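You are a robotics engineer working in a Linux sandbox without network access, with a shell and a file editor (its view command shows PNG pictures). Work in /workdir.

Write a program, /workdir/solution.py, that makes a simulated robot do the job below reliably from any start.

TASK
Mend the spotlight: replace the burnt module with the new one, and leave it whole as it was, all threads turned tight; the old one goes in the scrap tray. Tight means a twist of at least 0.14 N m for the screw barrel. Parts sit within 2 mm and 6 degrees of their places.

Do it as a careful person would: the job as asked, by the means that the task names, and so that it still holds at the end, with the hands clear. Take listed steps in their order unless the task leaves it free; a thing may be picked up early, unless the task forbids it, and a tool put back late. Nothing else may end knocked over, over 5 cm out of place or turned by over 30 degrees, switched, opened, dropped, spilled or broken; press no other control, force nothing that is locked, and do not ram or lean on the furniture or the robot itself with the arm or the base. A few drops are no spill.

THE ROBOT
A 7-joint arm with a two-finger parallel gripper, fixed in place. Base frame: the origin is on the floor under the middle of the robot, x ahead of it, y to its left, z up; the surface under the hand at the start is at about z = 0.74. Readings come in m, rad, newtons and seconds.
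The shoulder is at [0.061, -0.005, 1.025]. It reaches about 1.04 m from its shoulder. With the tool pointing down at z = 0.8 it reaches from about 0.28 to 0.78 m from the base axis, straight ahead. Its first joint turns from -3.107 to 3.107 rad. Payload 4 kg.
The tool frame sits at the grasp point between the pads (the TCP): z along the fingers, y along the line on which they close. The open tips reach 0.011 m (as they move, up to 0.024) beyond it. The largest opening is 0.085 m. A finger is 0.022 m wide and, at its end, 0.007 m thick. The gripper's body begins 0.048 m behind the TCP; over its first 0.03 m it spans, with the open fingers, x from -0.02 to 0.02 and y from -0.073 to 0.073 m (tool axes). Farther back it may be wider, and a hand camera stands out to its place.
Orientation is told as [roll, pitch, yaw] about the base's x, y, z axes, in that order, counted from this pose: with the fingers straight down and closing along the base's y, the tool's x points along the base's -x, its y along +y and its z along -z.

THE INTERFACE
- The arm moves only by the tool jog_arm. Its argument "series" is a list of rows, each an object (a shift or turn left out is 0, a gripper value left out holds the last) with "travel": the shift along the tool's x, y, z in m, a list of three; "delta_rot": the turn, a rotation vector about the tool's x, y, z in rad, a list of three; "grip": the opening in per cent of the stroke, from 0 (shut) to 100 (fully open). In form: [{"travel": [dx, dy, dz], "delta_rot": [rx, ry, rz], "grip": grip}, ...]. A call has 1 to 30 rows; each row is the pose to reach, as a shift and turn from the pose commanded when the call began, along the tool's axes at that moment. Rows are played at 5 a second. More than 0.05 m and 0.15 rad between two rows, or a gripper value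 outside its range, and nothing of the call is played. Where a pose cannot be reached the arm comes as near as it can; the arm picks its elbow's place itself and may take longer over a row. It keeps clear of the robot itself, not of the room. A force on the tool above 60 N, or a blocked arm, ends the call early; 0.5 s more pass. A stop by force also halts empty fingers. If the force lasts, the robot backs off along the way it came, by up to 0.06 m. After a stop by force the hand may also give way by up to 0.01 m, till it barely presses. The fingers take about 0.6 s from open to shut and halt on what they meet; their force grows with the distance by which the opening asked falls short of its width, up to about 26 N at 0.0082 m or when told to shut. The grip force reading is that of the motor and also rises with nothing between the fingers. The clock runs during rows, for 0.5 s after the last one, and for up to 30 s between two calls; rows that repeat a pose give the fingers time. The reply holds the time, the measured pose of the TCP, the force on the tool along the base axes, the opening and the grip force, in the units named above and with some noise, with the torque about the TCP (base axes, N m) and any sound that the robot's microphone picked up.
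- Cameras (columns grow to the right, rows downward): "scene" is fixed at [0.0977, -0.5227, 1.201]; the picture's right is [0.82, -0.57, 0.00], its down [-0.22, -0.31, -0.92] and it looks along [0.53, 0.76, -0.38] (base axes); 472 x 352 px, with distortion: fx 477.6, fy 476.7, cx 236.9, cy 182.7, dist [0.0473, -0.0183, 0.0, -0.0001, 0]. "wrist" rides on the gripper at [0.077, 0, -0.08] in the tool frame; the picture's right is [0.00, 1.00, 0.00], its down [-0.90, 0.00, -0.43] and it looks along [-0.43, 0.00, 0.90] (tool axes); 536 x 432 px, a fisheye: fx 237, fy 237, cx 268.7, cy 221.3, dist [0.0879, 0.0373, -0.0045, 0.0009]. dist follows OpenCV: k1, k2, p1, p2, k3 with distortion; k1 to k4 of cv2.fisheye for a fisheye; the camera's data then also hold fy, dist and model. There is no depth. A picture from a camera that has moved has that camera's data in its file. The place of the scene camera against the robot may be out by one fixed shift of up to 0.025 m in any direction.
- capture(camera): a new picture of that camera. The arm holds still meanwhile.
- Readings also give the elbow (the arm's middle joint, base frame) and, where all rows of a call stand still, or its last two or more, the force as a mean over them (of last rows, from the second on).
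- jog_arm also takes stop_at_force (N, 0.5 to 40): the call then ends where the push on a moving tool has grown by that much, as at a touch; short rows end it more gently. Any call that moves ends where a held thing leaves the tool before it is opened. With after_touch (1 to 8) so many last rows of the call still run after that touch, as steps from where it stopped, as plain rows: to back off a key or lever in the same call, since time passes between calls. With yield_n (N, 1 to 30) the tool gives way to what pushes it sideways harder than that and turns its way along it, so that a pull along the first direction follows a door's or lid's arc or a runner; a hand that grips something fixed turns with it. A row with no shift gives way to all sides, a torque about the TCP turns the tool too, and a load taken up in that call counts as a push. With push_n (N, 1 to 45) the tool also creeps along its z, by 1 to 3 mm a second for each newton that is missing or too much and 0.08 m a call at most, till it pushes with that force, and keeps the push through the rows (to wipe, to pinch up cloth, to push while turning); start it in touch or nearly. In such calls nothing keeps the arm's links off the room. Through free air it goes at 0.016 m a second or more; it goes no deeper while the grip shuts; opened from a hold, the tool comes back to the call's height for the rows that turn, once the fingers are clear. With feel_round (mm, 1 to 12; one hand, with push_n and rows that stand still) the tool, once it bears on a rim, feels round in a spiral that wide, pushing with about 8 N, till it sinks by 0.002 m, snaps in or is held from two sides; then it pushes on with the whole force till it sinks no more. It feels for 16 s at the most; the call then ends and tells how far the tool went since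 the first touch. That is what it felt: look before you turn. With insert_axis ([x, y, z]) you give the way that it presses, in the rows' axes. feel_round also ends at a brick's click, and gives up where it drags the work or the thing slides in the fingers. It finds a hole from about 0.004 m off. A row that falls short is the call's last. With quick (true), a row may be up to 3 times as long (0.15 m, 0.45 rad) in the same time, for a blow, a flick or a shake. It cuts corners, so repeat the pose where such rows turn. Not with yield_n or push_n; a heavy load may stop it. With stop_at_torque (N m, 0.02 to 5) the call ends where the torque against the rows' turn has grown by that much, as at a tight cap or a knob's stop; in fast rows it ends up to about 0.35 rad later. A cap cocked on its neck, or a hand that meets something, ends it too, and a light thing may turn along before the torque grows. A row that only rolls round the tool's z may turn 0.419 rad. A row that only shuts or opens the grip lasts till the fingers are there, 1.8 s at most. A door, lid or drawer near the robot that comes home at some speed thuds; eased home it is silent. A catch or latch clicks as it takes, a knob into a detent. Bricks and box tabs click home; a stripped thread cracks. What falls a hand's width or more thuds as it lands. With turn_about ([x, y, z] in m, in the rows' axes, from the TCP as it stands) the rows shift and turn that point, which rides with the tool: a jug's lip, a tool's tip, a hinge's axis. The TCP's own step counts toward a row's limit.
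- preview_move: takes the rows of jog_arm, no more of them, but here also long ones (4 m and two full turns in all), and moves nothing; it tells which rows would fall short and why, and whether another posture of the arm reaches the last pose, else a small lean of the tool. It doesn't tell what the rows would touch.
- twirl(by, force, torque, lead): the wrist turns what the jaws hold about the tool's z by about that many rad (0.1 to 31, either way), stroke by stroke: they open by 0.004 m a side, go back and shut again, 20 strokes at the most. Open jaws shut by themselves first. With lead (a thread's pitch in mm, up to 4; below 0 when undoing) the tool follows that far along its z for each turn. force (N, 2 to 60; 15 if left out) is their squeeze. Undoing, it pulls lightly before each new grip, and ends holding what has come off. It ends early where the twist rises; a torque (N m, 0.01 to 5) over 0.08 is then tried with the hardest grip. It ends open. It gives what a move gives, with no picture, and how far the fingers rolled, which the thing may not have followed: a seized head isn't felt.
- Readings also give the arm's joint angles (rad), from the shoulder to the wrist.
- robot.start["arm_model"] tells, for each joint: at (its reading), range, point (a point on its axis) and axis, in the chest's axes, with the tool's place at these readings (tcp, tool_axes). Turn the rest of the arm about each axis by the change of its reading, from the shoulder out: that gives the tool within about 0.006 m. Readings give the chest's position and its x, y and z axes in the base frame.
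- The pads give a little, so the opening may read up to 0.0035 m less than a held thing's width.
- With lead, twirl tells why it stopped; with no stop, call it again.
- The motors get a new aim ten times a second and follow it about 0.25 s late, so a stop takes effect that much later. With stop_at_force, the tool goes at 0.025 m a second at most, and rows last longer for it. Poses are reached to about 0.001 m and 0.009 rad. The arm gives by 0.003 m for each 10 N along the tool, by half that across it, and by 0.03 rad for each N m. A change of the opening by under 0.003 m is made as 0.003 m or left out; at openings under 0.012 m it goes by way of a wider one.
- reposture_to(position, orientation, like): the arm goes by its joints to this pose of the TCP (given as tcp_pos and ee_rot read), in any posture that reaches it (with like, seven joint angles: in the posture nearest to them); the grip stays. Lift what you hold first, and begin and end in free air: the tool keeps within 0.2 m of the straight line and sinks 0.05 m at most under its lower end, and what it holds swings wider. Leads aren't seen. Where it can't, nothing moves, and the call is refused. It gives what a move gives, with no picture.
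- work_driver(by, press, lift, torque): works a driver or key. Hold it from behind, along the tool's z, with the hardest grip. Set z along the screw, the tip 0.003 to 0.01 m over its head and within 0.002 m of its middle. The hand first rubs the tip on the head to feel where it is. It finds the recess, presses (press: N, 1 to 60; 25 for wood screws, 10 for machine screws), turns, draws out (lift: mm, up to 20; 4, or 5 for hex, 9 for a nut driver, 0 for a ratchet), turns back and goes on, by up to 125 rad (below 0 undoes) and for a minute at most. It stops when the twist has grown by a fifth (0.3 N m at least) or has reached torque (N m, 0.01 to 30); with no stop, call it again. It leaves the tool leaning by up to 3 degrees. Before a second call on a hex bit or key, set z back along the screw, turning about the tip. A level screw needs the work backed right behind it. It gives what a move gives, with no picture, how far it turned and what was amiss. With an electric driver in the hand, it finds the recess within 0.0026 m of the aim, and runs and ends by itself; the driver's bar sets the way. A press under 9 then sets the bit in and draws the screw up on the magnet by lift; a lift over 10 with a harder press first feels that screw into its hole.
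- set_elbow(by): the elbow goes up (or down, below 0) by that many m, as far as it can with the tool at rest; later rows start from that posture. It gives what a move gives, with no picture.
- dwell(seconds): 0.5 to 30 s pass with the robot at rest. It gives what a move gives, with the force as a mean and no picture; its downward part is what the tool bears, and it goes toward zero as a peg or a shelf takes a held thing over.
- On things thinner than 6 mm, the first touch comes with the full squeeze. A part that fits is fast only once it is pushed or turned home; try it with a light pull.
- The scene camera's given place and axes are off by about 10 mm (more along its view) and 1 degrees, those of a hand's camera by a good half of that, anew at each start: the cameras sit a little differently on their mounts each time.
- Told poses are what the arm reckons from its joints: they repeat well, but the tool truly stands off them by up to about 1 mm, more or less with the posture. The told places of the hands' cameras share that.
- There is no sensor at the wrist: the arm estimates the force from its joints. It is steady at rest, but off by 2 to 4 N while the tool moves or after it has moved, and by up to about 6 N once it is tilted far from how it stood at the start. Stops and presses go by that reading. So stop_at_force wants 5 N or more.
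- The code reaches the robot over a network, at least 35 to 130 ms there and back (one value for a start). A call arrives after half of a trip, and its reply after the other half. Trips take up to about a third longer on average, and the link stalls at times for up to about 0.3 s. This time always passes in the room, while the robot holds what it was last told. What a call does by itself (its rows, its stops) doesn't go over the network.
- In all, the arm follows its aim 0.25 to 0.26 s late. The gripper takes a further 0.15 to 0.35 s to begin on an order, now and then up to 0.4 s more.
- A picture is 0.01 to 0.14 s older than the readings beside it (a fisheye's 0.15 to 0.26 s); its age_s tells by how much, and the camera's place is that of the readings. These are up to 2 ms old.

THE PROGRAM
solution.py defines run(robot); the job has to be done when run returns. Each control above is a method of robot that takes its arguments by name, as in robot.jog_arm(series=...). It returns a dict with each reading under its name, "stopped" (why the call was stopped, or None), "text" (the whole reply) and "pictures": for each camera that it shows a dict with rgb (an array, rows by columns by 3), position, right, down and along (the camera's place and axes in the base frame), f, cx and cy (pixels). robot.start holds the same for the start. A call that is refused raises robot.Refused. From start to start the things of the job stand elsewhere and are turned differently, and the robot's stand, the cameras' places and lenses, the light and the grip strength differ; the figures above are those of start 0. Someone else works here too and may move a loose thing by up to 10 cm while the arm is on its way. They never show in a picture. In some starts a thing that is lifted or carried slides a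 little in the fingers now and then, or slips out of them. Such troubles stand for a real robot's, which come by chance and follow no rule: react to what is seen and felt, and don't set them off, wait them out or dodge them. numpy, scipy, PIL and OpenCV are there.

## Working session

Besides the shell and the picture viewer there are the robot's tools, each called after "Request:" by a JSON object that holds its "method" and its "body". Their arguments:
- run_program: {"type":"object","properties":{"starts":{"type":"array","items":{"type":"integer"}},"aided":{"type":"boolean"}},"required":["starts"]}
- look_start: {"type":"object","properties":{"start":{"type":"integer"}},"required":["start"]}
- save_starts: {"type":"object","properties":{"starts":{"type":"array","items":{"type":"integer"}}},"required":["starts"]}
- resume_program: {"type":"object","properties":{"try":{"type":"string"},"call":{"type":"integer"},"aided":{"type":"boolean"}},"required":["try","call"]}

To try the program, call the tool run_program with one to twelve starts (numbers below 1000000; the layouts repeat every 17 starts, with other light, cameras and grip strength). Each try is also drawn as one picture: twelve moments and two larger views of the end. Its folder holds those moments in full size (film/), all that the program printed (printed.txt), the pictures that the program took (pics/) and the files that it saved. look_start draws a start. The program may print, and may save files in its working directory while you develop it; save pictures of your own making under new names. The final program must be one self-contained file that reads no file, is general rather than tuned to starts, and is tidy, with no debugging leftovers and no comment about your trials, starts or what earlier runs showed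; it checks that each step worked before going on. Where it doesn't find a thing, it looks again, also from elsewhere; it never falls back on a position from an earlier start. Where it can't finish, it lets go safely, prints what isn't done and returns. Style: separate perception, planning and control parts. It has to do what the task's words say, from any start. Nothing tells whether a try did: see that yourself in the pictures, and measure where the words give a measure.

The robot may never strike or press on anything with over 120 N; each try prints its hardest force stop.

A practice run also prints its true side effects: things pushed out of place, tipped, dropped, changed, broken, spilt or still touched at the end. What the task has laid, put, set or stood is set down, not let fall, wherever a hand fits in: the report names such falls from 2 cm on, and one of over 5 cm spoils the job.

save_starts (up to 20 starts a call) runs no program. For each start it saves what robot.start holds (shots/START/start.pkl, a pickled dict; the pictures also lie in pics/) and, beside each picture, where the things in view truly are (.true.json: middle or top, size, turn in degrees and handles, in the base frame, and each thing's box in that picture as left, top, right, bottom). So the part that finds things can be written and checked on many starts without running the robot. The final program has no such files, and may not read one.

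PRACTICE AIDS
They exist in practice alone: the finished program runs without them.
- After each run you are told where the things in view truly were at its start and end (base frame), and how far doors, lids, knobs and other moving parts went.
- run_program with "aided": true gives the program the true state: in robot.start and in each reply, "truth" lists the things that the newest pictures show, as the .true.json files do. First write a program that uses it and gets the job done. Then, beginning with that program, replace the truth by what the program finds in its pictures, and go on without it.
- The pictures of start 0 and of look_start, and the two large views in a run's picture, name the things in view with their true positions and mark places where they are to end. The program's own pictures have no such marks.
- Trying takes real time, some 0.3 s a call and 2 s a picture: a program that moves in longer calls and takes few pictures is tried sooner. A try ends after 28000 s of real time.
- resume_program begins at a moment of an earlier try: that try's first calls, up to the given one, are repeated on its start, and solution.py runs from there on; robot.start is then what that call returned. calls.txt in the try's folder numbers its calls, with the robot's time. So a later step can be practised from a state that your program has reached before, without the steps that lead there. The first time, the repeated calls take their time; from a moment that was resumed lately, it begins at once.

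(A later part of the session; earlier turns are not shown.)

View /workdir/v/scene0.png

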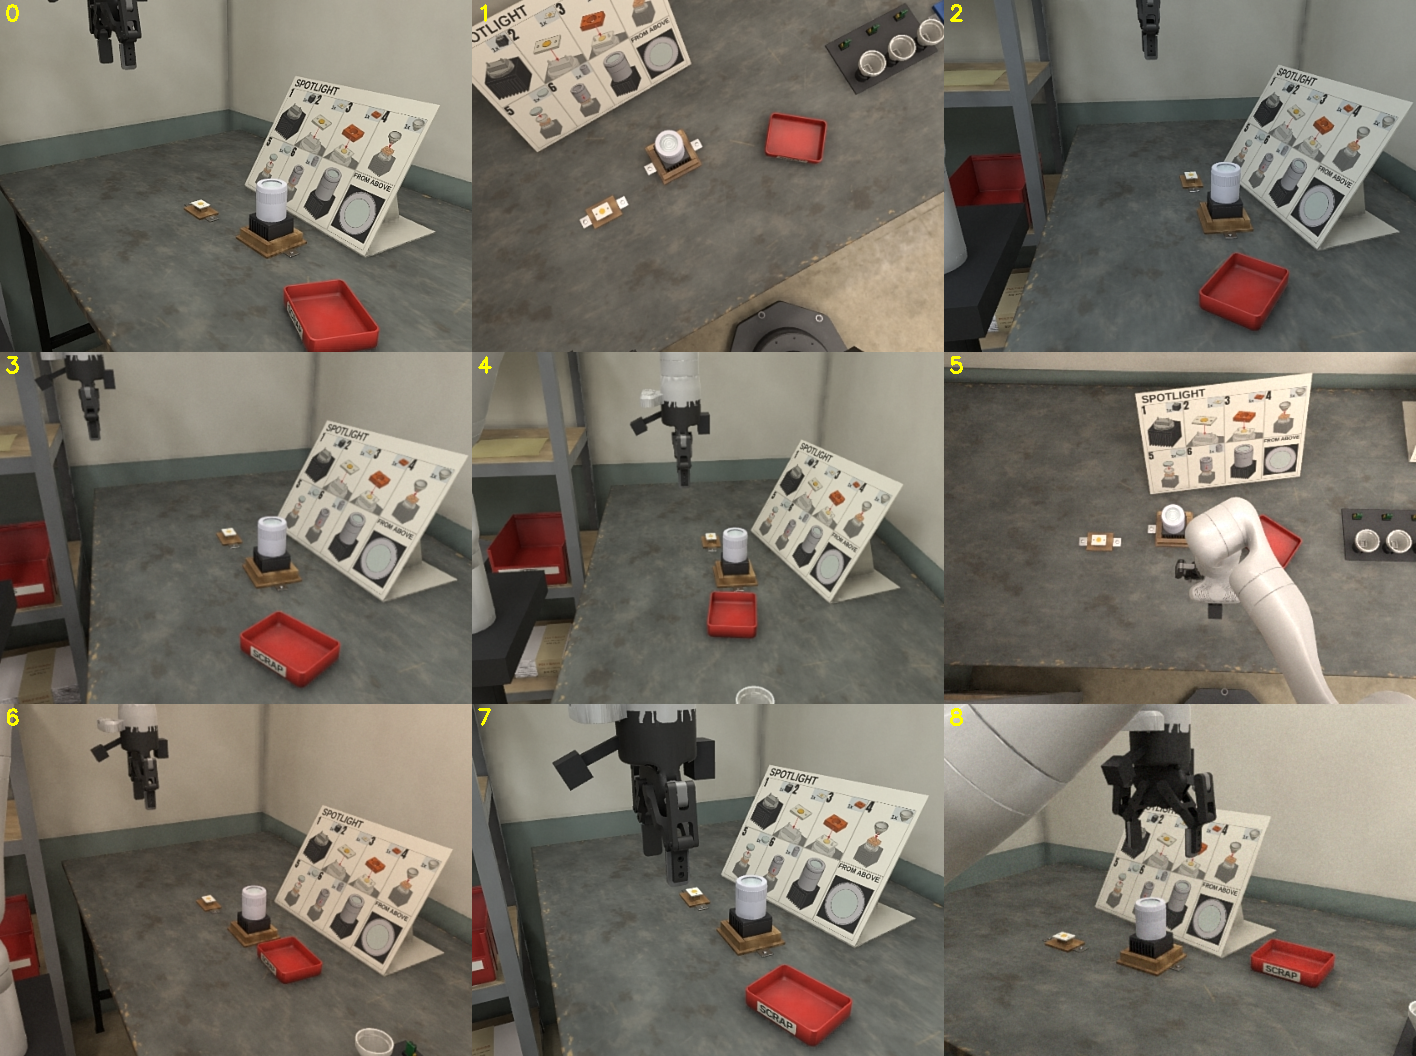

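View /workdir/v/scene1.png

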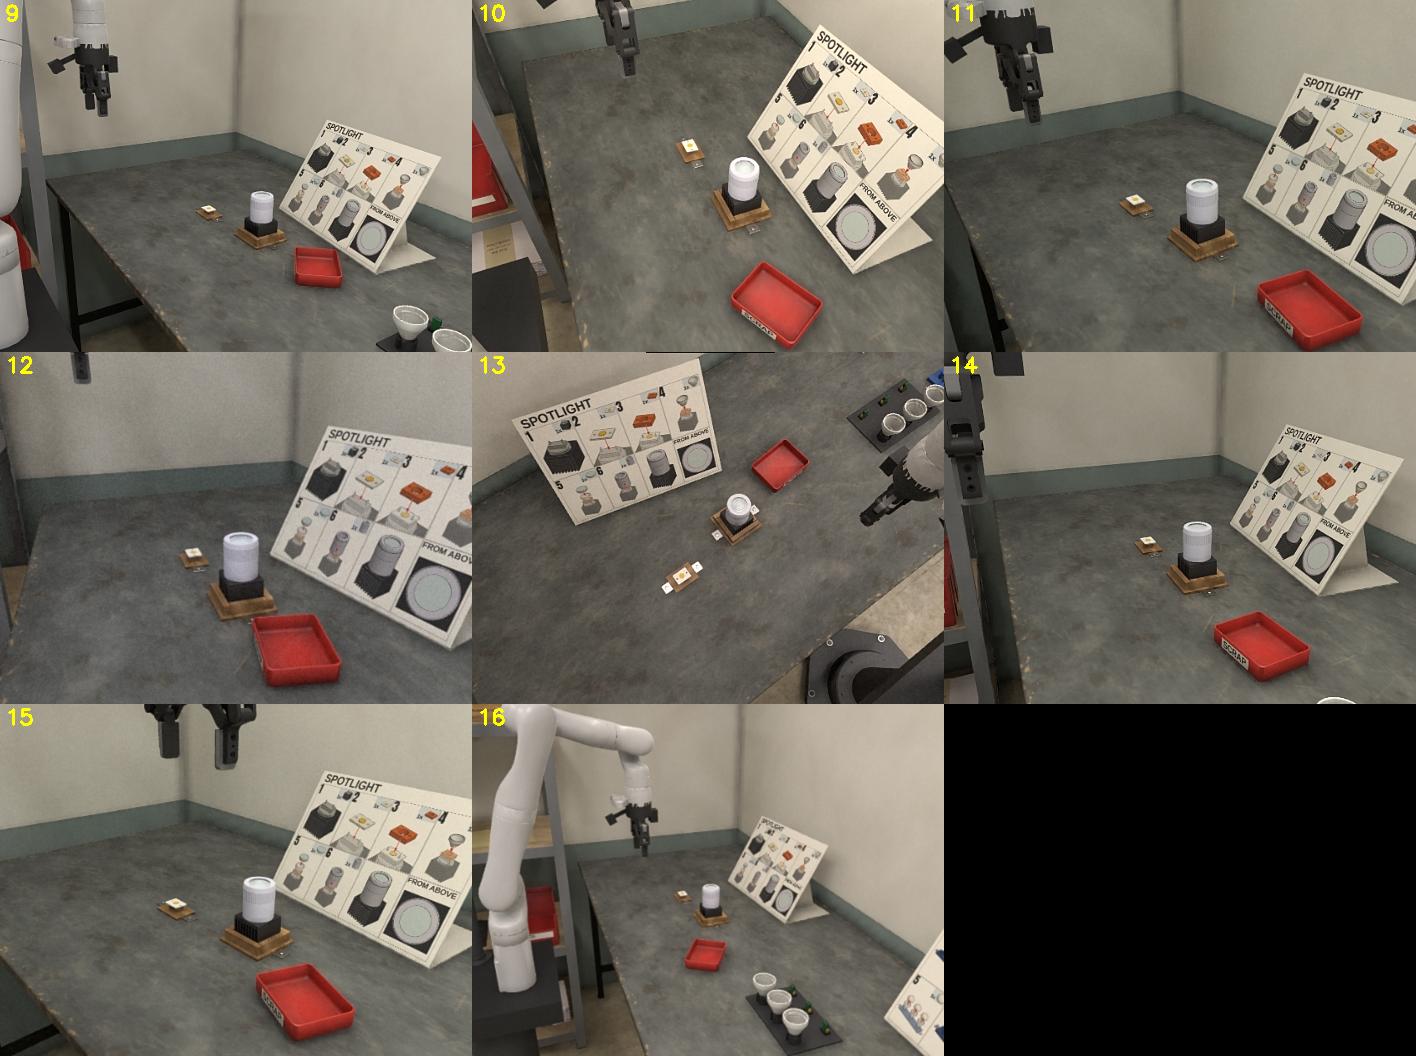

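View /workdir/v/wrist0.png

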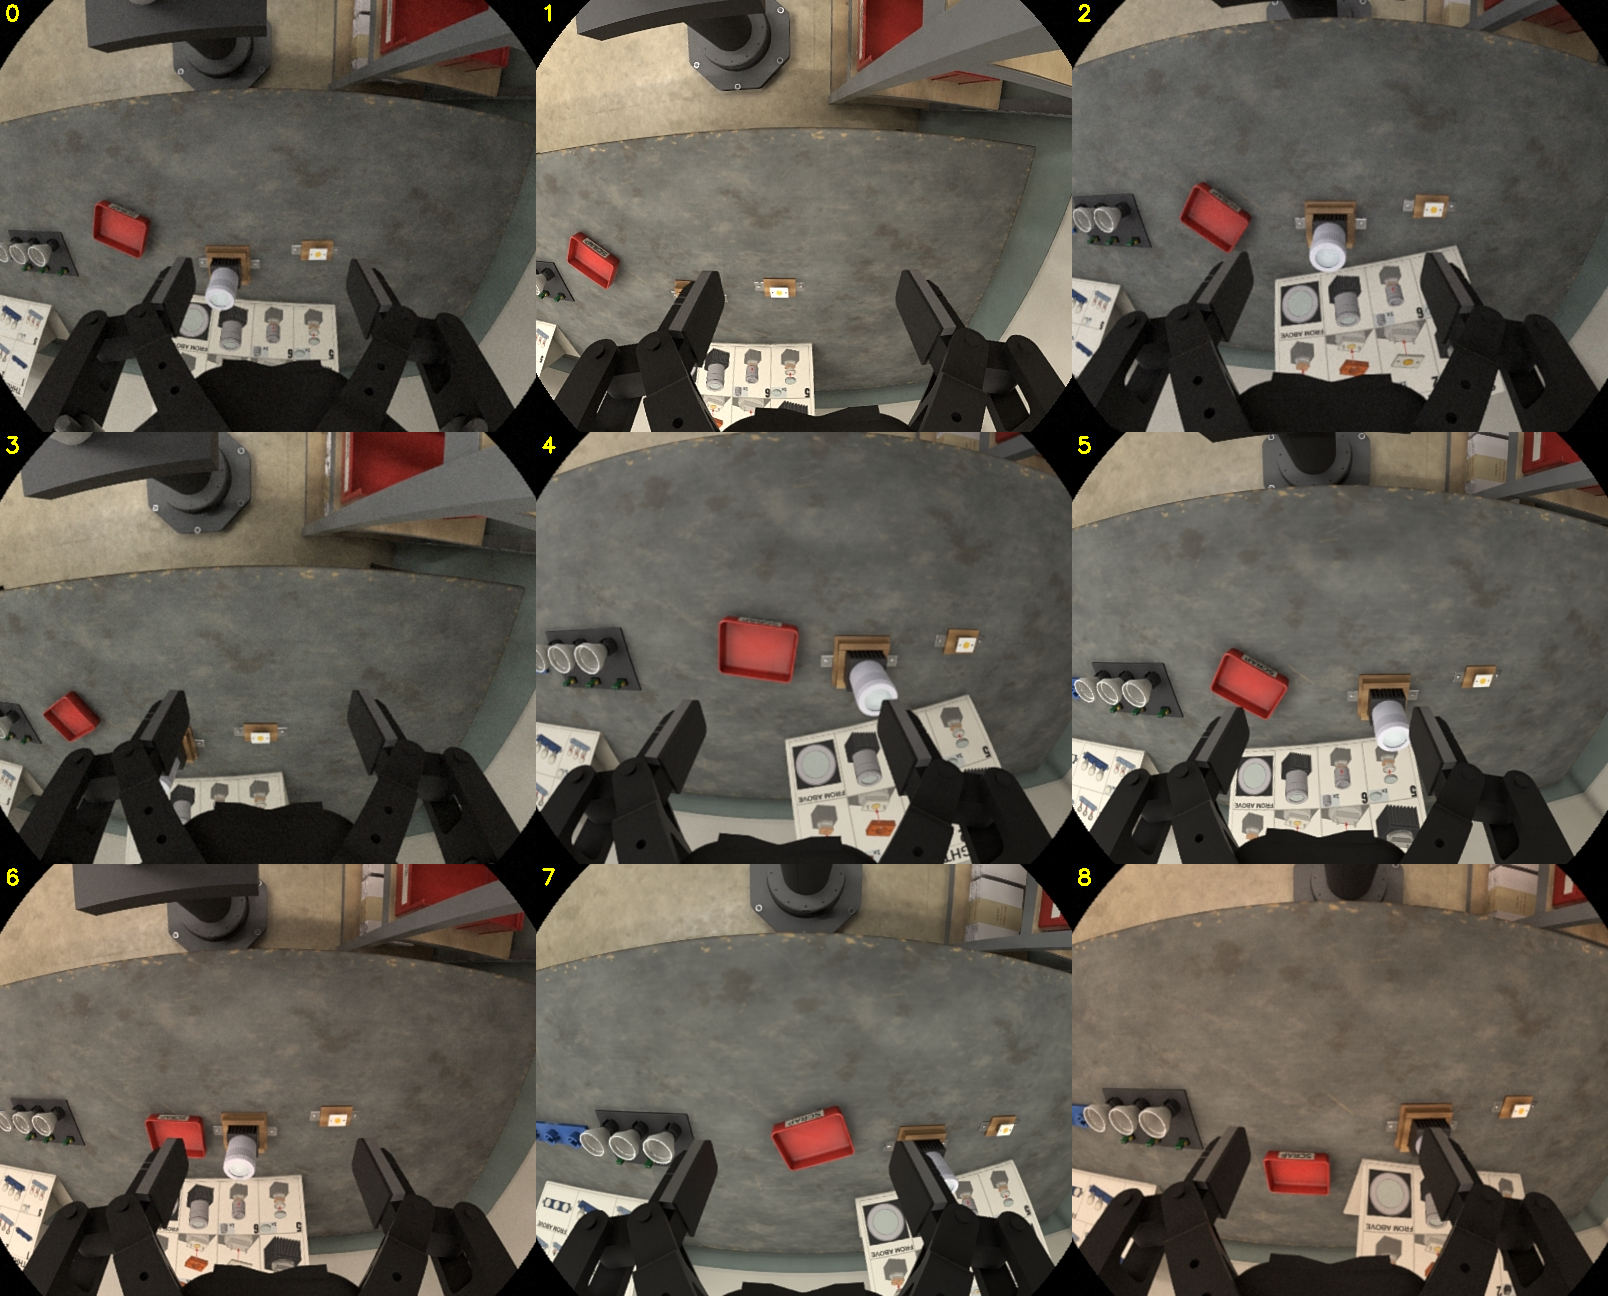

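View /workdir/v/wrist1.png

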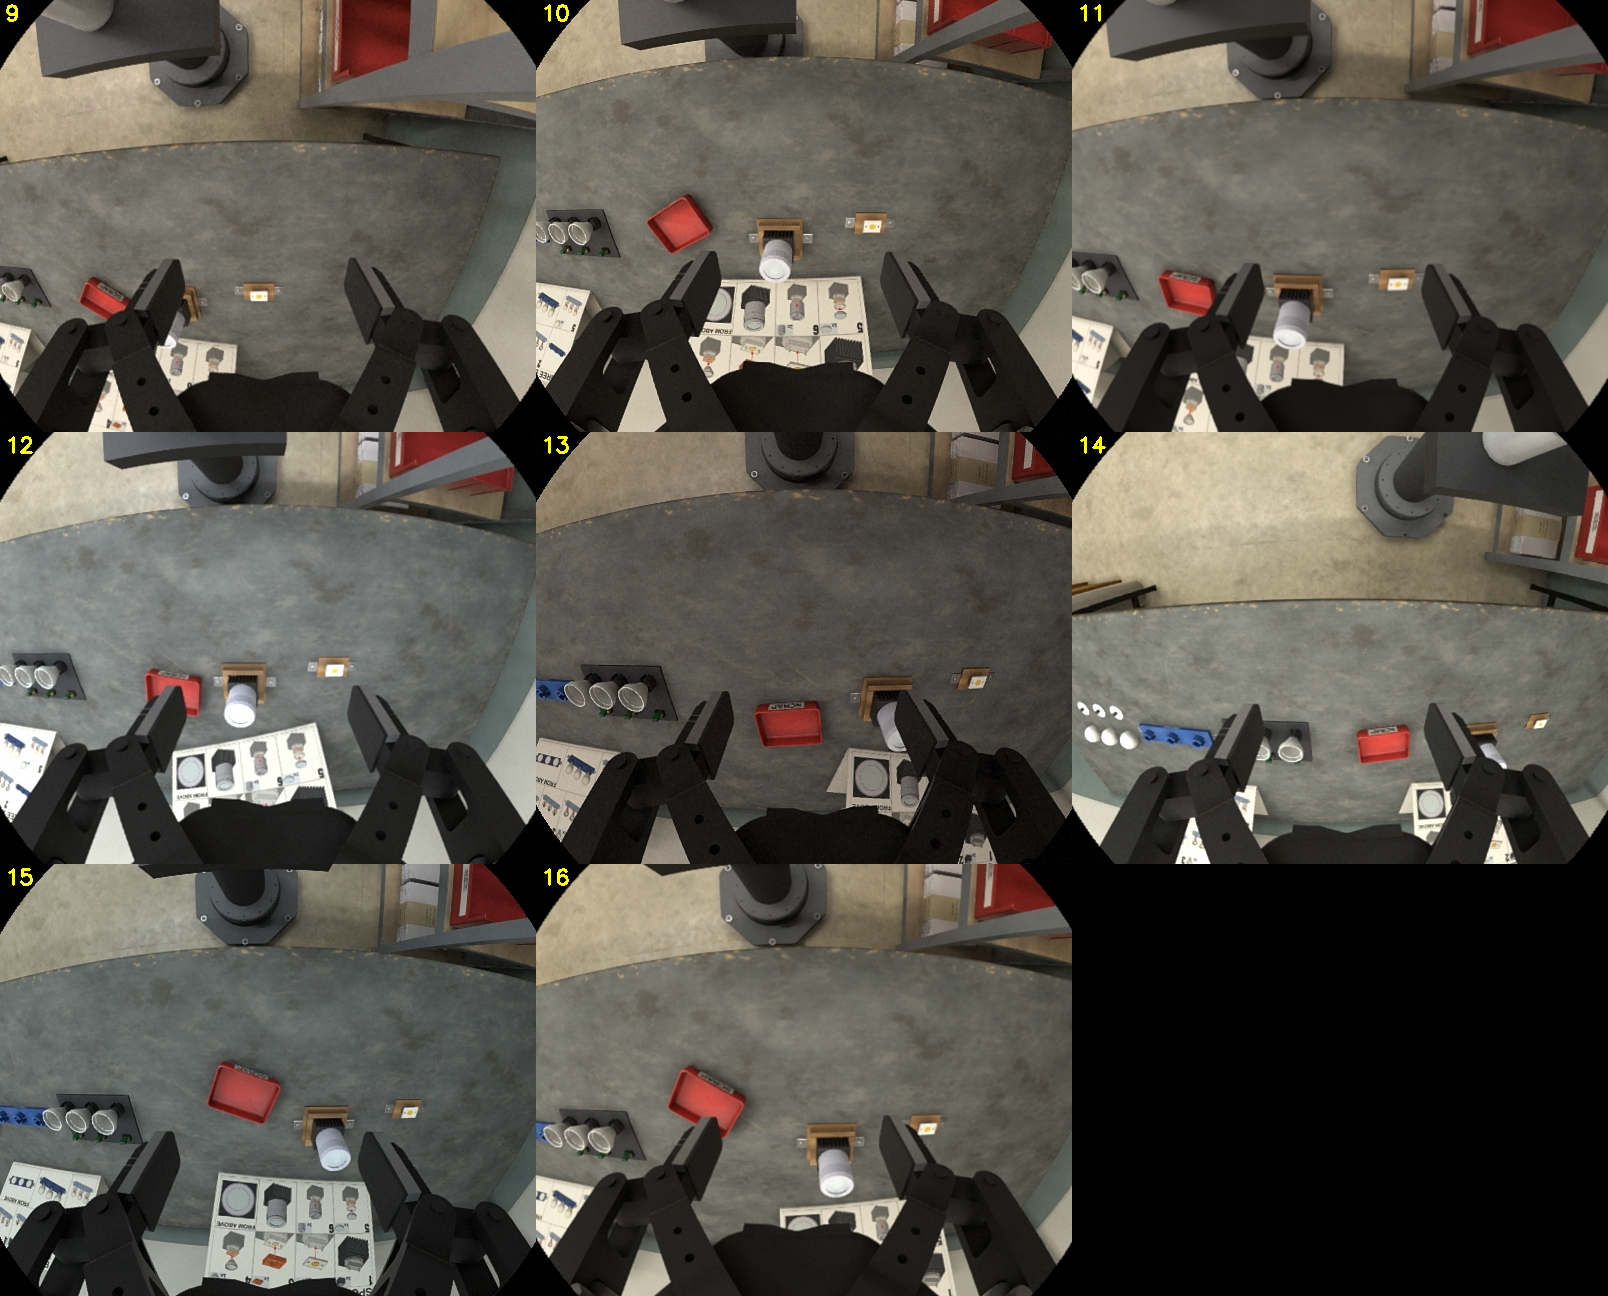

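```bash
cd /workdir; mkdir -p dev; cat > dev/base.py <<'E'
import numpy as np, cv2, pickle, time
from scipy.spatial.transform import Rotation as Rot
R0=np.diag([-1.,1.,-1.])
def rot_of(e): return Rot.from_euler('xyz',e).as_matrix()@R0
def down(yaw=0,pitch=0,roll=0): return rot_of([roll,pitch,yaw])
np.set_printoptions(precision=4,suppress=True,linewidth=200)
class Arm:
    def __init__(s,robot):
        s.r=robot; s.last=robot.start; s.sync(); s.n=0; s.log=[]
    def sync(s):
        s.cp=s.p.copy(); s.cR=s.R.copy()
    @property
    def p(s): return np.array(s.last['tcp_pos'])
    @property
    def R(s): return rot_of(s.last['ee_rot'])
    def show(s,tag=''):
        l=s.last
        print(tag,'t',l['time'],'p',l['tcp_pos'],'r',l['ee_rot'],'F',l['force'],'T',l['torque'],'w',l['gripper_width'],'ff',l['finger_force'],'stop',l['stopped'],'cmd',s.cp)
    def call(s,name,**k):
        s.last=getattr(s.r,name)(**k); return s.last
    def rows(s,poses,**k):
        ser=[]
        for p,R,g in poses:
            row={'travel':(s.cR.T@(np.array(p)-s.cp)).tolist(),'delta_rot':Rot.from_matrix(s.cR.T@R).as_rotvec().tolist()}
            if g is not None: row['grip']=float(g)
            ser.append(row)
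        s.call('jog_arm',series=ser,**k)
        if s.last['stopped'] or 'push_n' in k or 'yield_n' in k: s.sync()
        else: s.cp=np.array(poses[-1][0],float); s.cR=poses[-1][1]
        return s.last
    def go(s,p=None,R=None,g=None,step=0.035,rstep=0.14,hold=0,**k):
        p=s.cp if p is None else np.array(p,float); R=s.cR if R is None else R
        rv=Rot.from_matrix(s.cR.T@R).as_rotvec()
        n=max(1,int(np.ceil(max(np.linalg.norm(p-s.cp)/step,np.linalg.norm(rv)/rstep))))
        poses=[(s.cp+(p-s.cp)*i/n,s.cR@Rot.from_rotvec(rv*i/n).as_matrix(),g) for i in range(1,n+1)]
        poses+=[poses[-1]]*hold
        for i in range(0,len(poses),20):
            s.rows(poses[i:i+20],**k)
            if s.last['stopped']: break
        return s.last
    def grip(s,w): return s.go(g=np.clip(w/0.085*100,0,100),hold=2)
    def snap(s,name,cam='wrist'):
        r=s.r.capture(camera=cam)
        pickle.dump({'reply':r,'last':{k:v for k,v in s.last.items() if k!='pictures'}},open(f'{name}.pkl','wb'))
        return r
def truth(r,pr=True):
    t=r.get('truth')
    if pr:
        for x in (t['things'] if isinstance(t,dict) else t): print('   ',x)
    return {x['name']:x for x in (t['things'] if isinstance(t,dict) else t)}
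E
cat > dev/e1.py <<'E'
def run(robot):
    a=Arm(robot)
    T=truth(robot.start)
    c=np.array(T['screw barrel']['centre']); m=np.array(T['module']['centre'])
    a.go([c[0]-0.02,c[1],0.95],down(0)); a.show(); print(a.last['text']); print(a.last.keys(), a.last['pictures'].keys())
    r=a.snap('a'); print(r['text']); print(r.keys())
    a.go([c[0],c[1],0.89],down(0)); a.show(); a.snap('b')
    a.go([c[0],c[1],1.0],down(0))
    for i,y in enumerate([0.03,0.12,0.21,0.3]):
        a.go([0.72,y,1.01],down(0,-0.5)); a.show(); a.snap(f'l{i}')
    for i,y in enumerate([0.3,0.21]):
        a.go([0.70,y,0.89],down(0,-0.4)); a.show(); a.snap(f'k{i}')
    a.go([m[0],m[1],0.92],down(0)); a.show(); a.snap('m0')
    a.go([m[0],m[1],0.79],down(0)); a.show(); a.snap('m1')
    a.go([m[0]+0.04,m[1],0.79],down(0)); a.show(); a.snap('m2')
    a.go([m[0],m[1],0.81],down(0,-0.6)); a.show(); a.snap('m3')
    a.go([m[0],m[1],0.92],down(0)); a.show()
E
cat dev/base.py dev/e1.py > solution.py
```

```text
(no output)
```

Request:
{"method": "run_program", "body": {"starts": [0], "aided": true}}

```text
start 0: the program ran to its end; ended at 25 s after 26 calls; force stops 0; side effects: none; picture: runs/002_start0/film.png
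truly, at the start (base frame, m): module middle [0.602, 0.33, 0.759], turned -90.0 degrees; frosted lens middle [0.642, 0.13, 0.852], turned -90.0 degrees; screw barrel middle [0.642, 0.13, 0.829], turned -90.0 degrees; scrap tray top [0.549, -0.117, 0.744], turned -114.0 degrees; spotlight body middle [0.642, 0.13, 0.784], turned -90.0 degrees
truly, at the end (base frame, m): module middle [0.602, 0.33, 0.759], turned -90.0 degrees; frosted lens middle [0.642, 0.13, 0.852], turned -90.0 degrees; screw barrel middle [0.642, 0.13, 0.829], turned -90.0 degrees; scrap tray top [0.549, -0.117, 0.744], turned -114.0 degrees; spotlight body middle [0.642, 0.13, 0.784], turned -90.0 degrees; leaflet middle [0.851, 0.18, 0.873], turned -94.0 degrees
.5
tcp_pos: [0.6224, 0.1293, 0.9495]
ee_rot: [0.0, 0.002, 0.0]
force: [2.3, -3.0, -0.7]
torque: [0.37, 0.31, 0.1]
gripper_width: 0.0853
finger_force: 0.0
joint angles: [0.051, 0.744, -0.361, 1.121, 0.25, 1.319, 2.756]
elbow: [0.3432, 0.008, 1.336]
joints allow a turn about the tool's z of: [6.283, -0.524]
chest position: [0.0002, -0.0001, 1.0248]
chest axes: [[1.0, 0.0, 0.0], [0.0, 1.0, 0.0], [0.0, 0.0, 1.0]]
dict_keys(['stopped', 'text', 'time', 'tcp_pos', 'ee_rot', 'force', 'torque', 'gripper_width', 'finger_force', 'joint angles', 'elbow', "joints allow a turn about the tool's z of", 'chest position', 'chest axes', 'truth', 'pictures']) dict_keys([])
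taken
dict_keys(['stopped', 'text', 'taken', 'truth', 'pictures'])
 t 3.6 p [0.6418, 0.1298, 0.8903] r [-0.002, 0.0, 0.0] F [1.7, -2.8, 1.2] T [0.4, 0.21, 0.21] w 0.0853 ff 0.1 stop None cmd [0.642 0.13  0.89 ]
 t 6.8 p [0.7194, 0.0295, 1.0101] r [0.002, -0.501, 0.0] F [1.4, -5.3, -0.2] T [0.73, 0.03, 0.45] w 0.0853 ff 0.0 stop None cmd [0.72 0.03 1.01]
 t 8.1 p [0.7199, 0.1187, 1.01] r [-0.002, -0.501, -0.002] F [2.1, -3.3, -2.3] T [0.34, 0.05, 0.42] w 0.0853 ff 0.1 stop None cmd [0.72 0.12 1.01]
 t 9.5 p [0.7199, 0.2088, 1.0098] r [-0.002, -0.501, -0.002] F [2.4, -4.9, -0.3] T [0.64, 0.23, 0.64] w 0.0853 ff 0.1 stop None cmd [0.72 0.21 1.01]
 t 11.6 p [0.7204, 0.2986, 1.0105] r [0.002, -0.503, 0.0] F [0.1, -4.6, 0.7] T [0.59, -0.15, 0.54] w 0.0853 ff 0.1 stop None cmd [0.72 0.3  1.01]
 t 13.2 p [0.7006, 0.2994, 0.8907] r [0.0, -0.401, -0.002] F [1.9, -4.9, -1.0] T [0.56, 0.15, 0.25] w 0.0853 ff 0.1 stop None cmd [0.7  0.3  0.89]
 t 15.3 p [0.6996, 0.2104, 0.8905] r [0.0, -0.398, -0.002] F [0.8, -5.1, -1.8] T [0.8, 0.03, 0.44] w 0.0853 ff 0.1 stop None cmd [0.7  0.21 0.89]
 t 17.8 p [0.6025, 0.329, 0.9204] r [0.0, -0.003, -0.003] F [2.0, -3.6, -1.4] T [0.52, 0.36, 0.08] w 0.0853 ff 0.1 stop None cmd [0.602 0.33  0.92 ]
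 t 19.3 p [0.6025, 0.3292, 0.7899] r [0.0, -0.003, -0.003] F [1.9, -4.5, -0.7] T [0.68, 0.25, 0.14] w 0.0853 ff 0.1 stop None cmd [0.602 0.33  0.79 ]
 t 20.6 p [0.6422, 0.3293, 0.7897] r [0.0, -0.002, -0.003] F [-0.9, -2.2, -1.5] T [0.27, -0.17, 0.21] w 0.0853 ff 0.1 stop None cmd [0.642 0.33  0.79 ]
 t 22.6 p [0.6022, 0.3293, 0.8098] r [0.0, -0.6, 0.0] F [1.5, -4.7, -0.6] T [0.7, -0.08, 0.37] w 0.0853 ff 0.2 stop None cmd [0.602 0.33  0.81 ]
 t 24.6 p [0.6024, 0.3292, 0.9193] r [-0.004, -0.002, 0.002] F [0.9, -4.8, -0.6] T [0.81, 0.2, 0.15] w 0.0853 ff 0.0 stop None cmd [0.602 0.33  0.92 ]
```

```bash
cd /workdir; ls -R runs/002_start0; head -20 runs/002_start0/printed.txt; cat runs/002_start0/calls.txt | cut -c1-200 | head; cat > dev/mont.py <<'E'
import sys,pickle,cv2,numpy as np,os
def load(f):
    if f.endswith('.pkl'):
        d=pickle.load(open(f,'rb')); 
        if 'reply' in d: d=list(d['reply']['pictures'].values())[0]
        return d['rgb'][:,:,::-1].copy()
    return cv2.imread(f)
if __name__=='__main__':
    out=sys.argv[1]; cols=int(sys.argv[2]); sc=float(sys.argv[3]); crop=sys.argv[4]; ims=[]
    for f in sys.argv[5:]:
        im=load(f)
        if crop!='-':
            x0,y0,x1,y1=map(int,crop.split(',')); im=im[y0:y1,x0:x1]
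        im=cv2.resize(im,None,fx=sc,fy=sc,interpolation=cv2.INTER_CUBIC if sc>=1 else cv2.INTER_AREA)
        cv2.putText(im,f.replace('runs/','').replace('start','s')[-34:-4],(3,14),0,0.45,(0,255,255),1); ims.append(im)
    H=max(i.shape[0] for i in ims); W=max(i.shape[1] for i in ims)
    ims=[cv2.copyMakeBorder(i,0,H-i.shape[0],0,W-i.shape[1],0) for i in ims]
    while len(ims)%cols: ims.append(ims[0]*0)
    cv2.imwrite(out,np.vstack([np.hstack(ims[i:i+cols]) for i in range(0,len(ims),cols)]))
E
cd runs/002_start0; python3 ../../dev/mont.py ../../v/a.png 3 1 - l0.pkl l1.pkl l2.pkl l3.pkl k0.pkl k1.pkl;  python3 ../../dev/mont.py ../../v/b.png 3 2 140,130,400,370 a.pkl b.pkl m0.pkl m1.pkl m2.pkl m3.pkl
```

```text
runs/002_start0:
a.pkl
b.pkl
calls.txt
film
film.png
k0.pkl
k1.pkl
l0.pkl
l1.pkl
l2.pkl
l3.pkl
m0.pkl
m1.pkl
m2.pkl
m3.pkl
pics
printed.txt
solution.py

runs/002_start0/film:
00_0s.png
01_0s.png
02_5s.png
03_5s.png
04_12s.png
05_12s.png
06_18s.png
07_18s.png
08_25s.png
09_25s.png
10_25s.png
11_25s.png

runs/002_start0/pics:
000_scene.json
000_scene.png
000_wrist.json
000_wrist.png
002_wrist.json
002_wrist.png
004_wrist.json
004_wrist.png
008_wrist.json
008_wrist.png
010_wrist.json
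010_wrist.png
012_wrist.json
012_wrist.png
015_wrist.json
015_wrist.png
017_wrist.json
017_wrist.png
019_wrist.json
019_wrist.png
022_wrist.json
022_wrist.png
024_wrist.json
024_wrist.png
026_wrist.json
026_wrist.png
028_wrist.json
028_wrist.png
    {'name': 'module', 'centre': [0.602, 0.33, 0.759], 'size': [0.038, 0.028, 0.003], 'yaw': -90.0, 'tilt': 0, 'foot_top_z': [0.758, 0.761]}
    {'name': 'frosted lens', 'centre': [0.642, 0.13, 0.852], 'size': [0.047, 0.047, 0.013], 'yaw': -90.0, 'tilt': 0, 'foot_top_z': [0.845, 0.858]}
    {'name': 'screw barrel', 'centre': [0.642, 0.13, 0.829], 'size': [0.058, 0.058, 0.066], 'yaw': -90.0, 'tilt': 0, 'foot_top_z': [0.796, 0.862]}
    {'name': 'scrap tray', 'top': [0.549, -0.117, 0.744], 'size': [0.124, 0.094], 'yaw': -114.0}
    {'name': 'spotlight body', 'centre': [0.642, 0.13, 0.784], 'size': [0.062, 0.062, 0.076], 'yaw': -90.0, 'tilt': 0, 'foot_top_z': [0.746, 0.822]}
 t 2.5 p [0.6224, 0.1293, 0.9495] r [0.0, 0.002, 0.0] F [2.3, -3.0, -0.7] T [0.37, 0.31, 0.1] w 0.0853 ff 0.0 stop None cmd [0.622 0.13  0.95 ]
time: 2.5
tcp_pos: [0.6224, 0.1293, 0.9495]
ee_rot: [0.0, 0.002, 0.0]
force: [2.3, -3.0, -0.7]
torque: [0.37, 0.31, 0.1]
gripper_width: 0.0853
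finger_force: 0.0
joint angles: [0.051, 0.744, -0.361, 1.121, 0.25, 1.319, 2.756]
elbow: [0.3432, 0.008, 1.336]
joints allow a turn about the tool's z of: [6.283, -0.524]
chest position: [0.0002, -0.0001, 1.0248]
chest axes: [[1.0, 0.0, 0.0], [0.0, 1.0, 0.0], [0.0, 0.0, 1.0]]
dict_keys(['stopped', 'text', 'time', 'tcp_pos', 'ee_rot', 'force', 'torque', 'gripper_width', 'finger_force', 'joint angles', 'elbow', "joints allow a turn about the tool's z of", 'chest position', 'chest axes', 'truth', 'pictures']) dict_keys([])
taken
1 2.5 s jog_arm
2 2.6 s capture
3 3.6 s jog_arm
4 3.8 s capture
5 5.2 s jog_arm
6 6.8 s jog_arm
7 6.9 s capture
8 8.1 s jog_arm
9 8.2 s capture
10 9.5 s jog_arm
```

View /workdir/v/a.png

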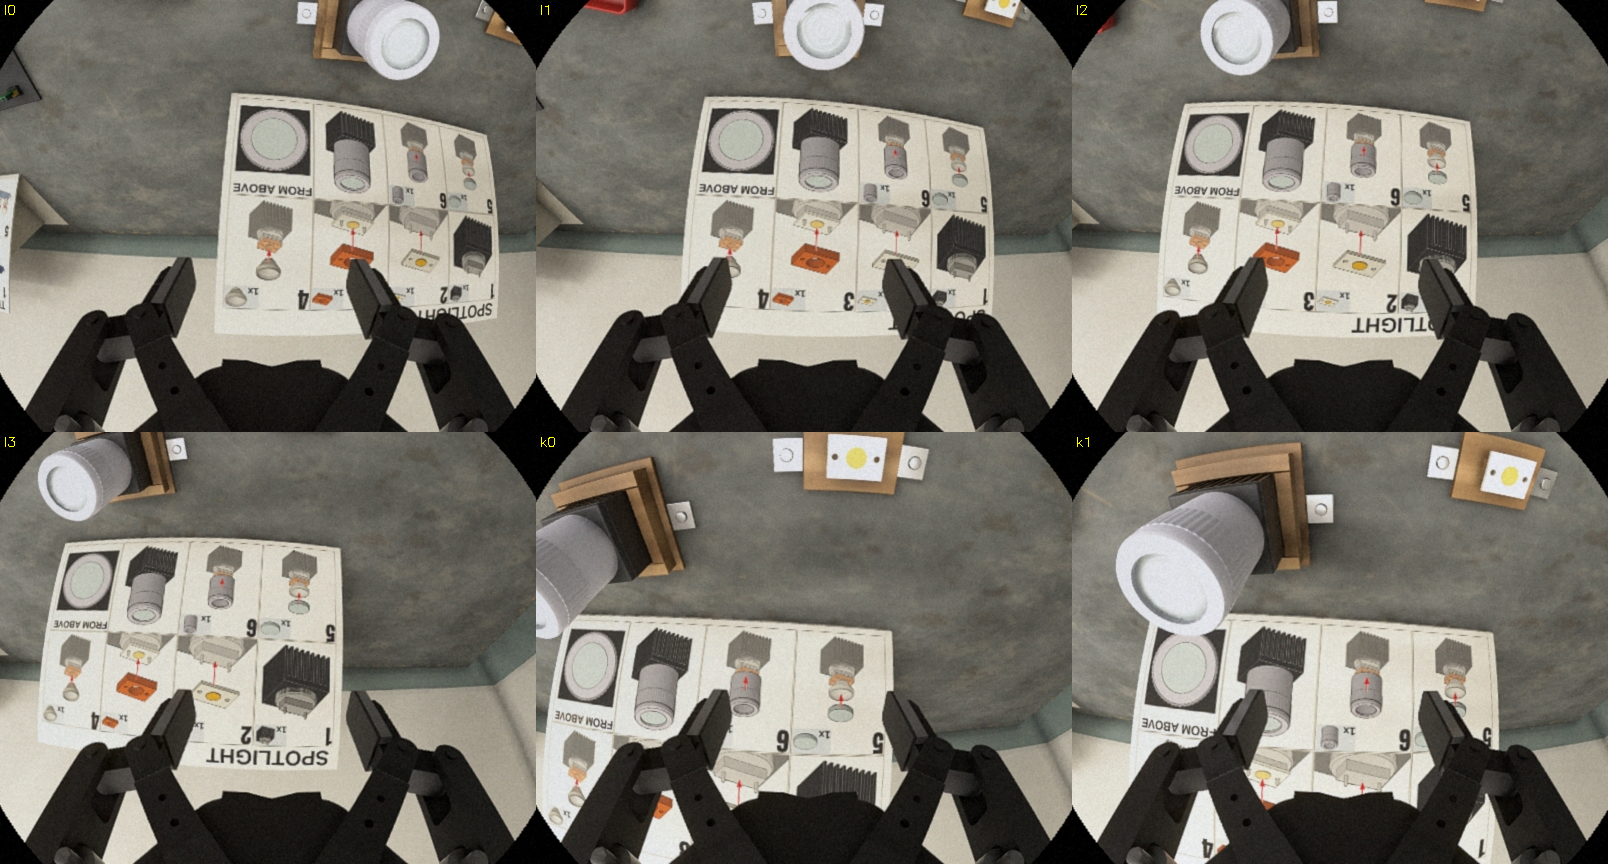

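View /workdir/v/b.png

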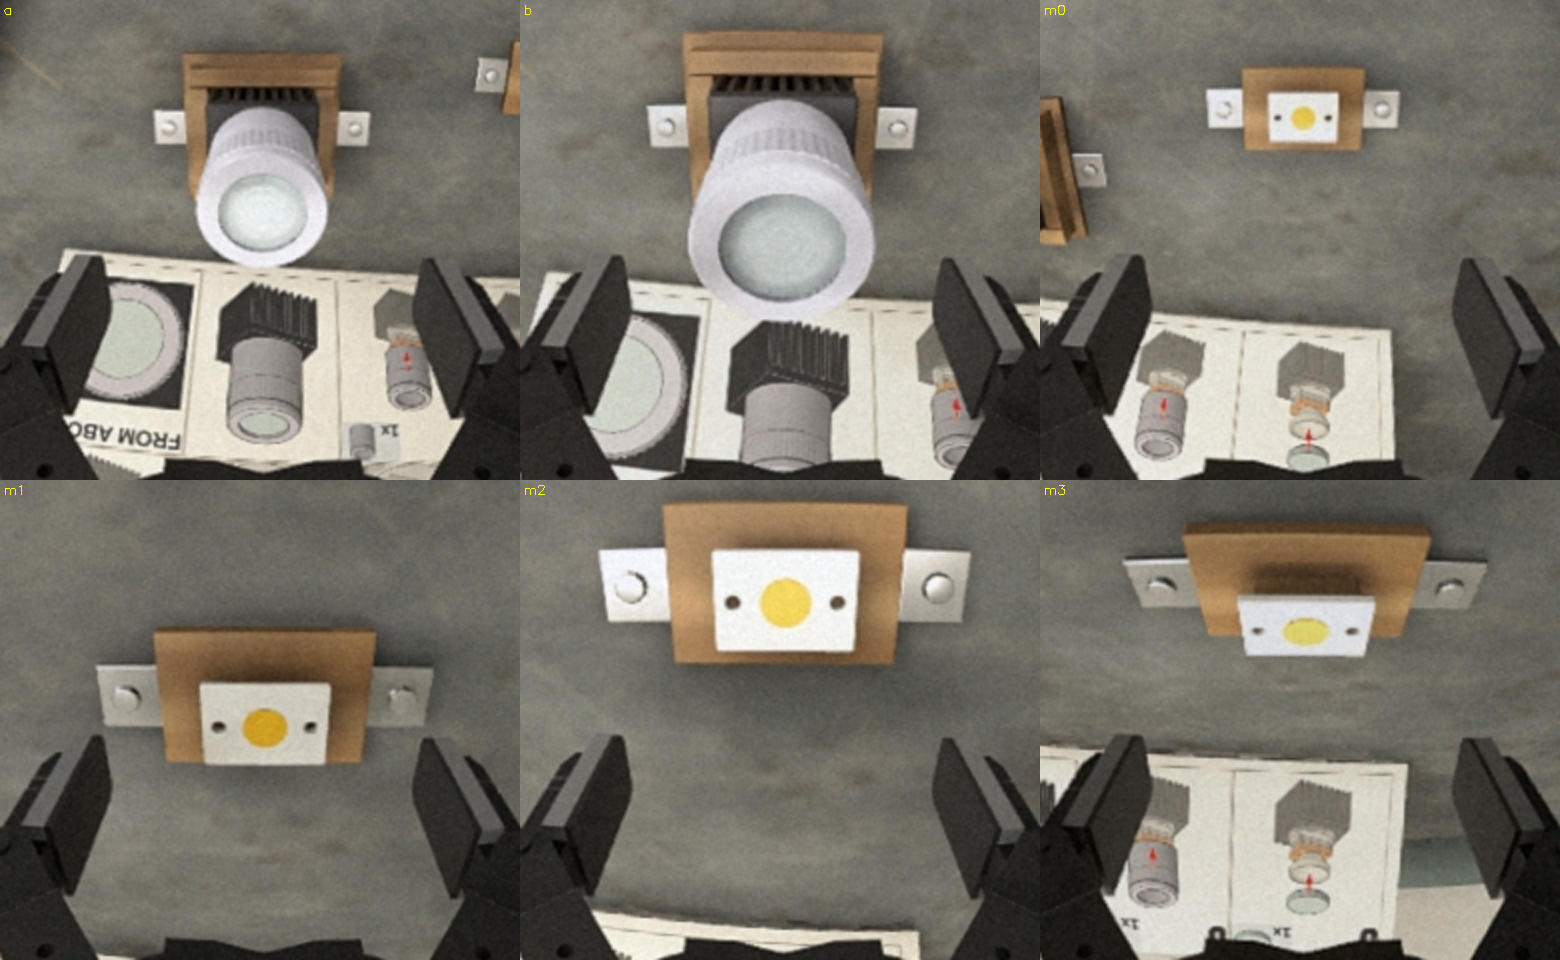

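```bash
cd /workdir; cat > dev/e2.py <<'E'
def run(robot):
    a=Arm(robot)
    T=truth(robot.start)
    c=np.array(T['screw barrel']['centre']); m=np.array(T['module']['centre'])
    a.go([c[0],c[1],0.92],down(0)); a.show()
    a.go([c[0],c[1],0.84],down(0),step=0.02); a.show(); a.snap('a')
    a.grip(0.064); a.show(); a.snap('b')
    a.grip(0.0); a.show(); a.snap('c')
    for i in range(8):
        a.call('twirl',by=-2.0,force=30,lead=-2.0); a.sync(); print(a.last['text']); 
        T=truth(a.snap(f's{i}','scene'),False); print(T['screw barrel'],T['spotlight body'])
        if a.last['gripper_width']<0.06: break
E
cat dev/base.py dev/e2.py > solution.py
```

```text
(no output)
```

Request:
{"method": "run_program", "body": {"starts": [0], "aided": true}}

```text
start 0: the program ran to its end; ended at 211 s after 23 calls; force stops 0; side effects: none; picture: runs/003_start0/film.png
truly, at the start (base frame, m): module middle [0.602, 0.33, 0.759], turned -90.0 degrees; frosted lens middle [0.642, 0.13, 0.852], turned -90.0 degrees; screw barrel middle [0.642, 0.13, 0.829], turned -90.0 degrees; scrap tray top [0.549, -0.117, 0.744], turned -114.0 degrees; spotlight body middle [0.642, 0.13, 0.784], turned -90.0 degrees
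truly, at the end (base frame, m): module middle [0.602, 0.33, 0.759], turned -90.0 degrees; frosted lens middle [0.642, 0.13, 0.852], turned -89.0 degrees; screw barrel middle [0.642, 0.13, 0.833], turned 107.0 degrees; scrap tray top [0.549, -0.117, 0.744], turned -114.0 degrees; spotlight body middle [0.642, 0.13, 0.784], turned -89.0 degrees; leaflet middle [0.851, 0.18, 0.873], turned -94.0 degrees; scrap tray middle [0.549, -0.117, 0.755], turned -114.0 degrees

fingers rolled: -2.007
strokes: 3
{'name': 'screw barrel', 'centre': [0.642, 0.13, 0.831], 'size': [0.058, 0.058, 0.066], 'yaw': 123.0, 'tilt': 0, 'foot_top_z': [0.798, 0.864]} {'name': 'spotlight body', 'centre': [0.642, 0.13, 0.784], 'size': [0.062, 0.062, 0.076], 'yaw': -89.0, 'tilt': 0, 'foot_top_z': [0.746, 0.822]}
time: 165.0
tcp_pos: [0.6425, 0.1297, 0.848]
ee_rot: [0.011, -0.012, -0.656]
force: [1.4, -4.0, -0.8]
mean force: [1.52, -3.86, -0.74]
torque: [0.66, 0.13, 0.05]
gripper_width: 0.0724
finger_force: 0.1
joint angles: [0.016, 0.888, -0.421, 1.204, 0.367, 1.105, 2.03]
elbow: [0.385, -0.0009, 1.2921]
chest position: [0.0002, -0.0001, 1.0248]
chest axes: [[1.0, 0.0, 0.0], [0.0, 1.0, 0.0], [0.0, 0.0, 1.0]]
fingers rolled: -2.007
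strokes: 3
{'name': 'screw barrel', 'centre': [0.642, 0.13, 0.832], 'size': [0.058, 0.058, 0.066], 'yaw': -122.0, 'tilt': 0, 'foot_top_z': [0.799, 0.865]} {'name': 'spotlight body', 'centre': [0.642, 0.13, 0.784], 'size': [0.062, 0.062, 0.076], 'yaw': -89.0, 'tilt': 0, 'foot_top_z': [0.746, 0.822]}
time: 193.5
tcp_pos: [0.6422, 0.129, 0.8498]
ee_rot: [0.014, -0.007, -0.777]
force: [0.8, -3.3, -1.4]
mean force: [0.89, -3.29, -1.43]
torque: [0.46, 0.06, 0.21]
gripper_width: 0.0724
finger_force: 0.0
joint angles: [0.017, 0.883, -0.412, 1.204, 0.354, 1.107, 1.918]
elbow: [0.3839, 0.0001, 1.294]
chest position: [0.0002, -0.0001, 1.0248]
chest axes: [[1.0, 0.0, 0.0], [0.0, 1.0, 0.0], [0.0, 0.0, 1.0]]
fingers rolled: -2.007
strokes: 3
{'name': 'screw barrel', 'centre': [0.642, 0.13, 0.832], 'size': [0.058, 0.058, 0.066], 'yaw': -8.0, 'tilt': 0, 'foot_top_z': [0.799, 0.865]} {'name': 'spotlight body', 'centre': [0.642, 0.13, 0.784], 'size': [0.062, 0.062, 0.076], 'yaw': -90.0, 'tilt': 0, 'foot_top_z': [0.746, 0.822]}
time: 211.2
tcp_pos: [0.6415, 0.1299, 0.8507]
ee_rot: [0.011, -0.016, 0.167]
force: [0.1, -3.1, -0.8]
mean force: [0.0, -3.14, -0.82]
torque: [0.41, 0.07, 0.18]
gripper_width: 0.0724
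finger_force: 0.1
joint angles: [-0.086, 0.935, -0.646, 1.199, 0.548, 1.159, 2.745]
elbow: [0.3941, -0.0362, 1.278]
chest position: [0.0002, -0.0001, 1.0248]
chest axes: [[1.0, 0.0, 0.0], [0.0, 1.0, 0.0], [0.0, 0.0, 1.0]]
fingers rolled: -2.007
strokes: 2
{'name': 'screw barrel', 'centre': [0.642, 0.13, 0.833], 'size': [0.058, 0.058, 0.066], 'yaw': 107.0, 'tilt': 0, 'foot_top_z': [0.8, 0.866]} {'name': 'spotlight body', 'centre': [0.642, 0.13, 0.784], 'size': [0.062, 0.062, 0.076], 'yaw': -89.0, 'tilt': 0, 'foot_top_z': [0.746, 0.822]}
```

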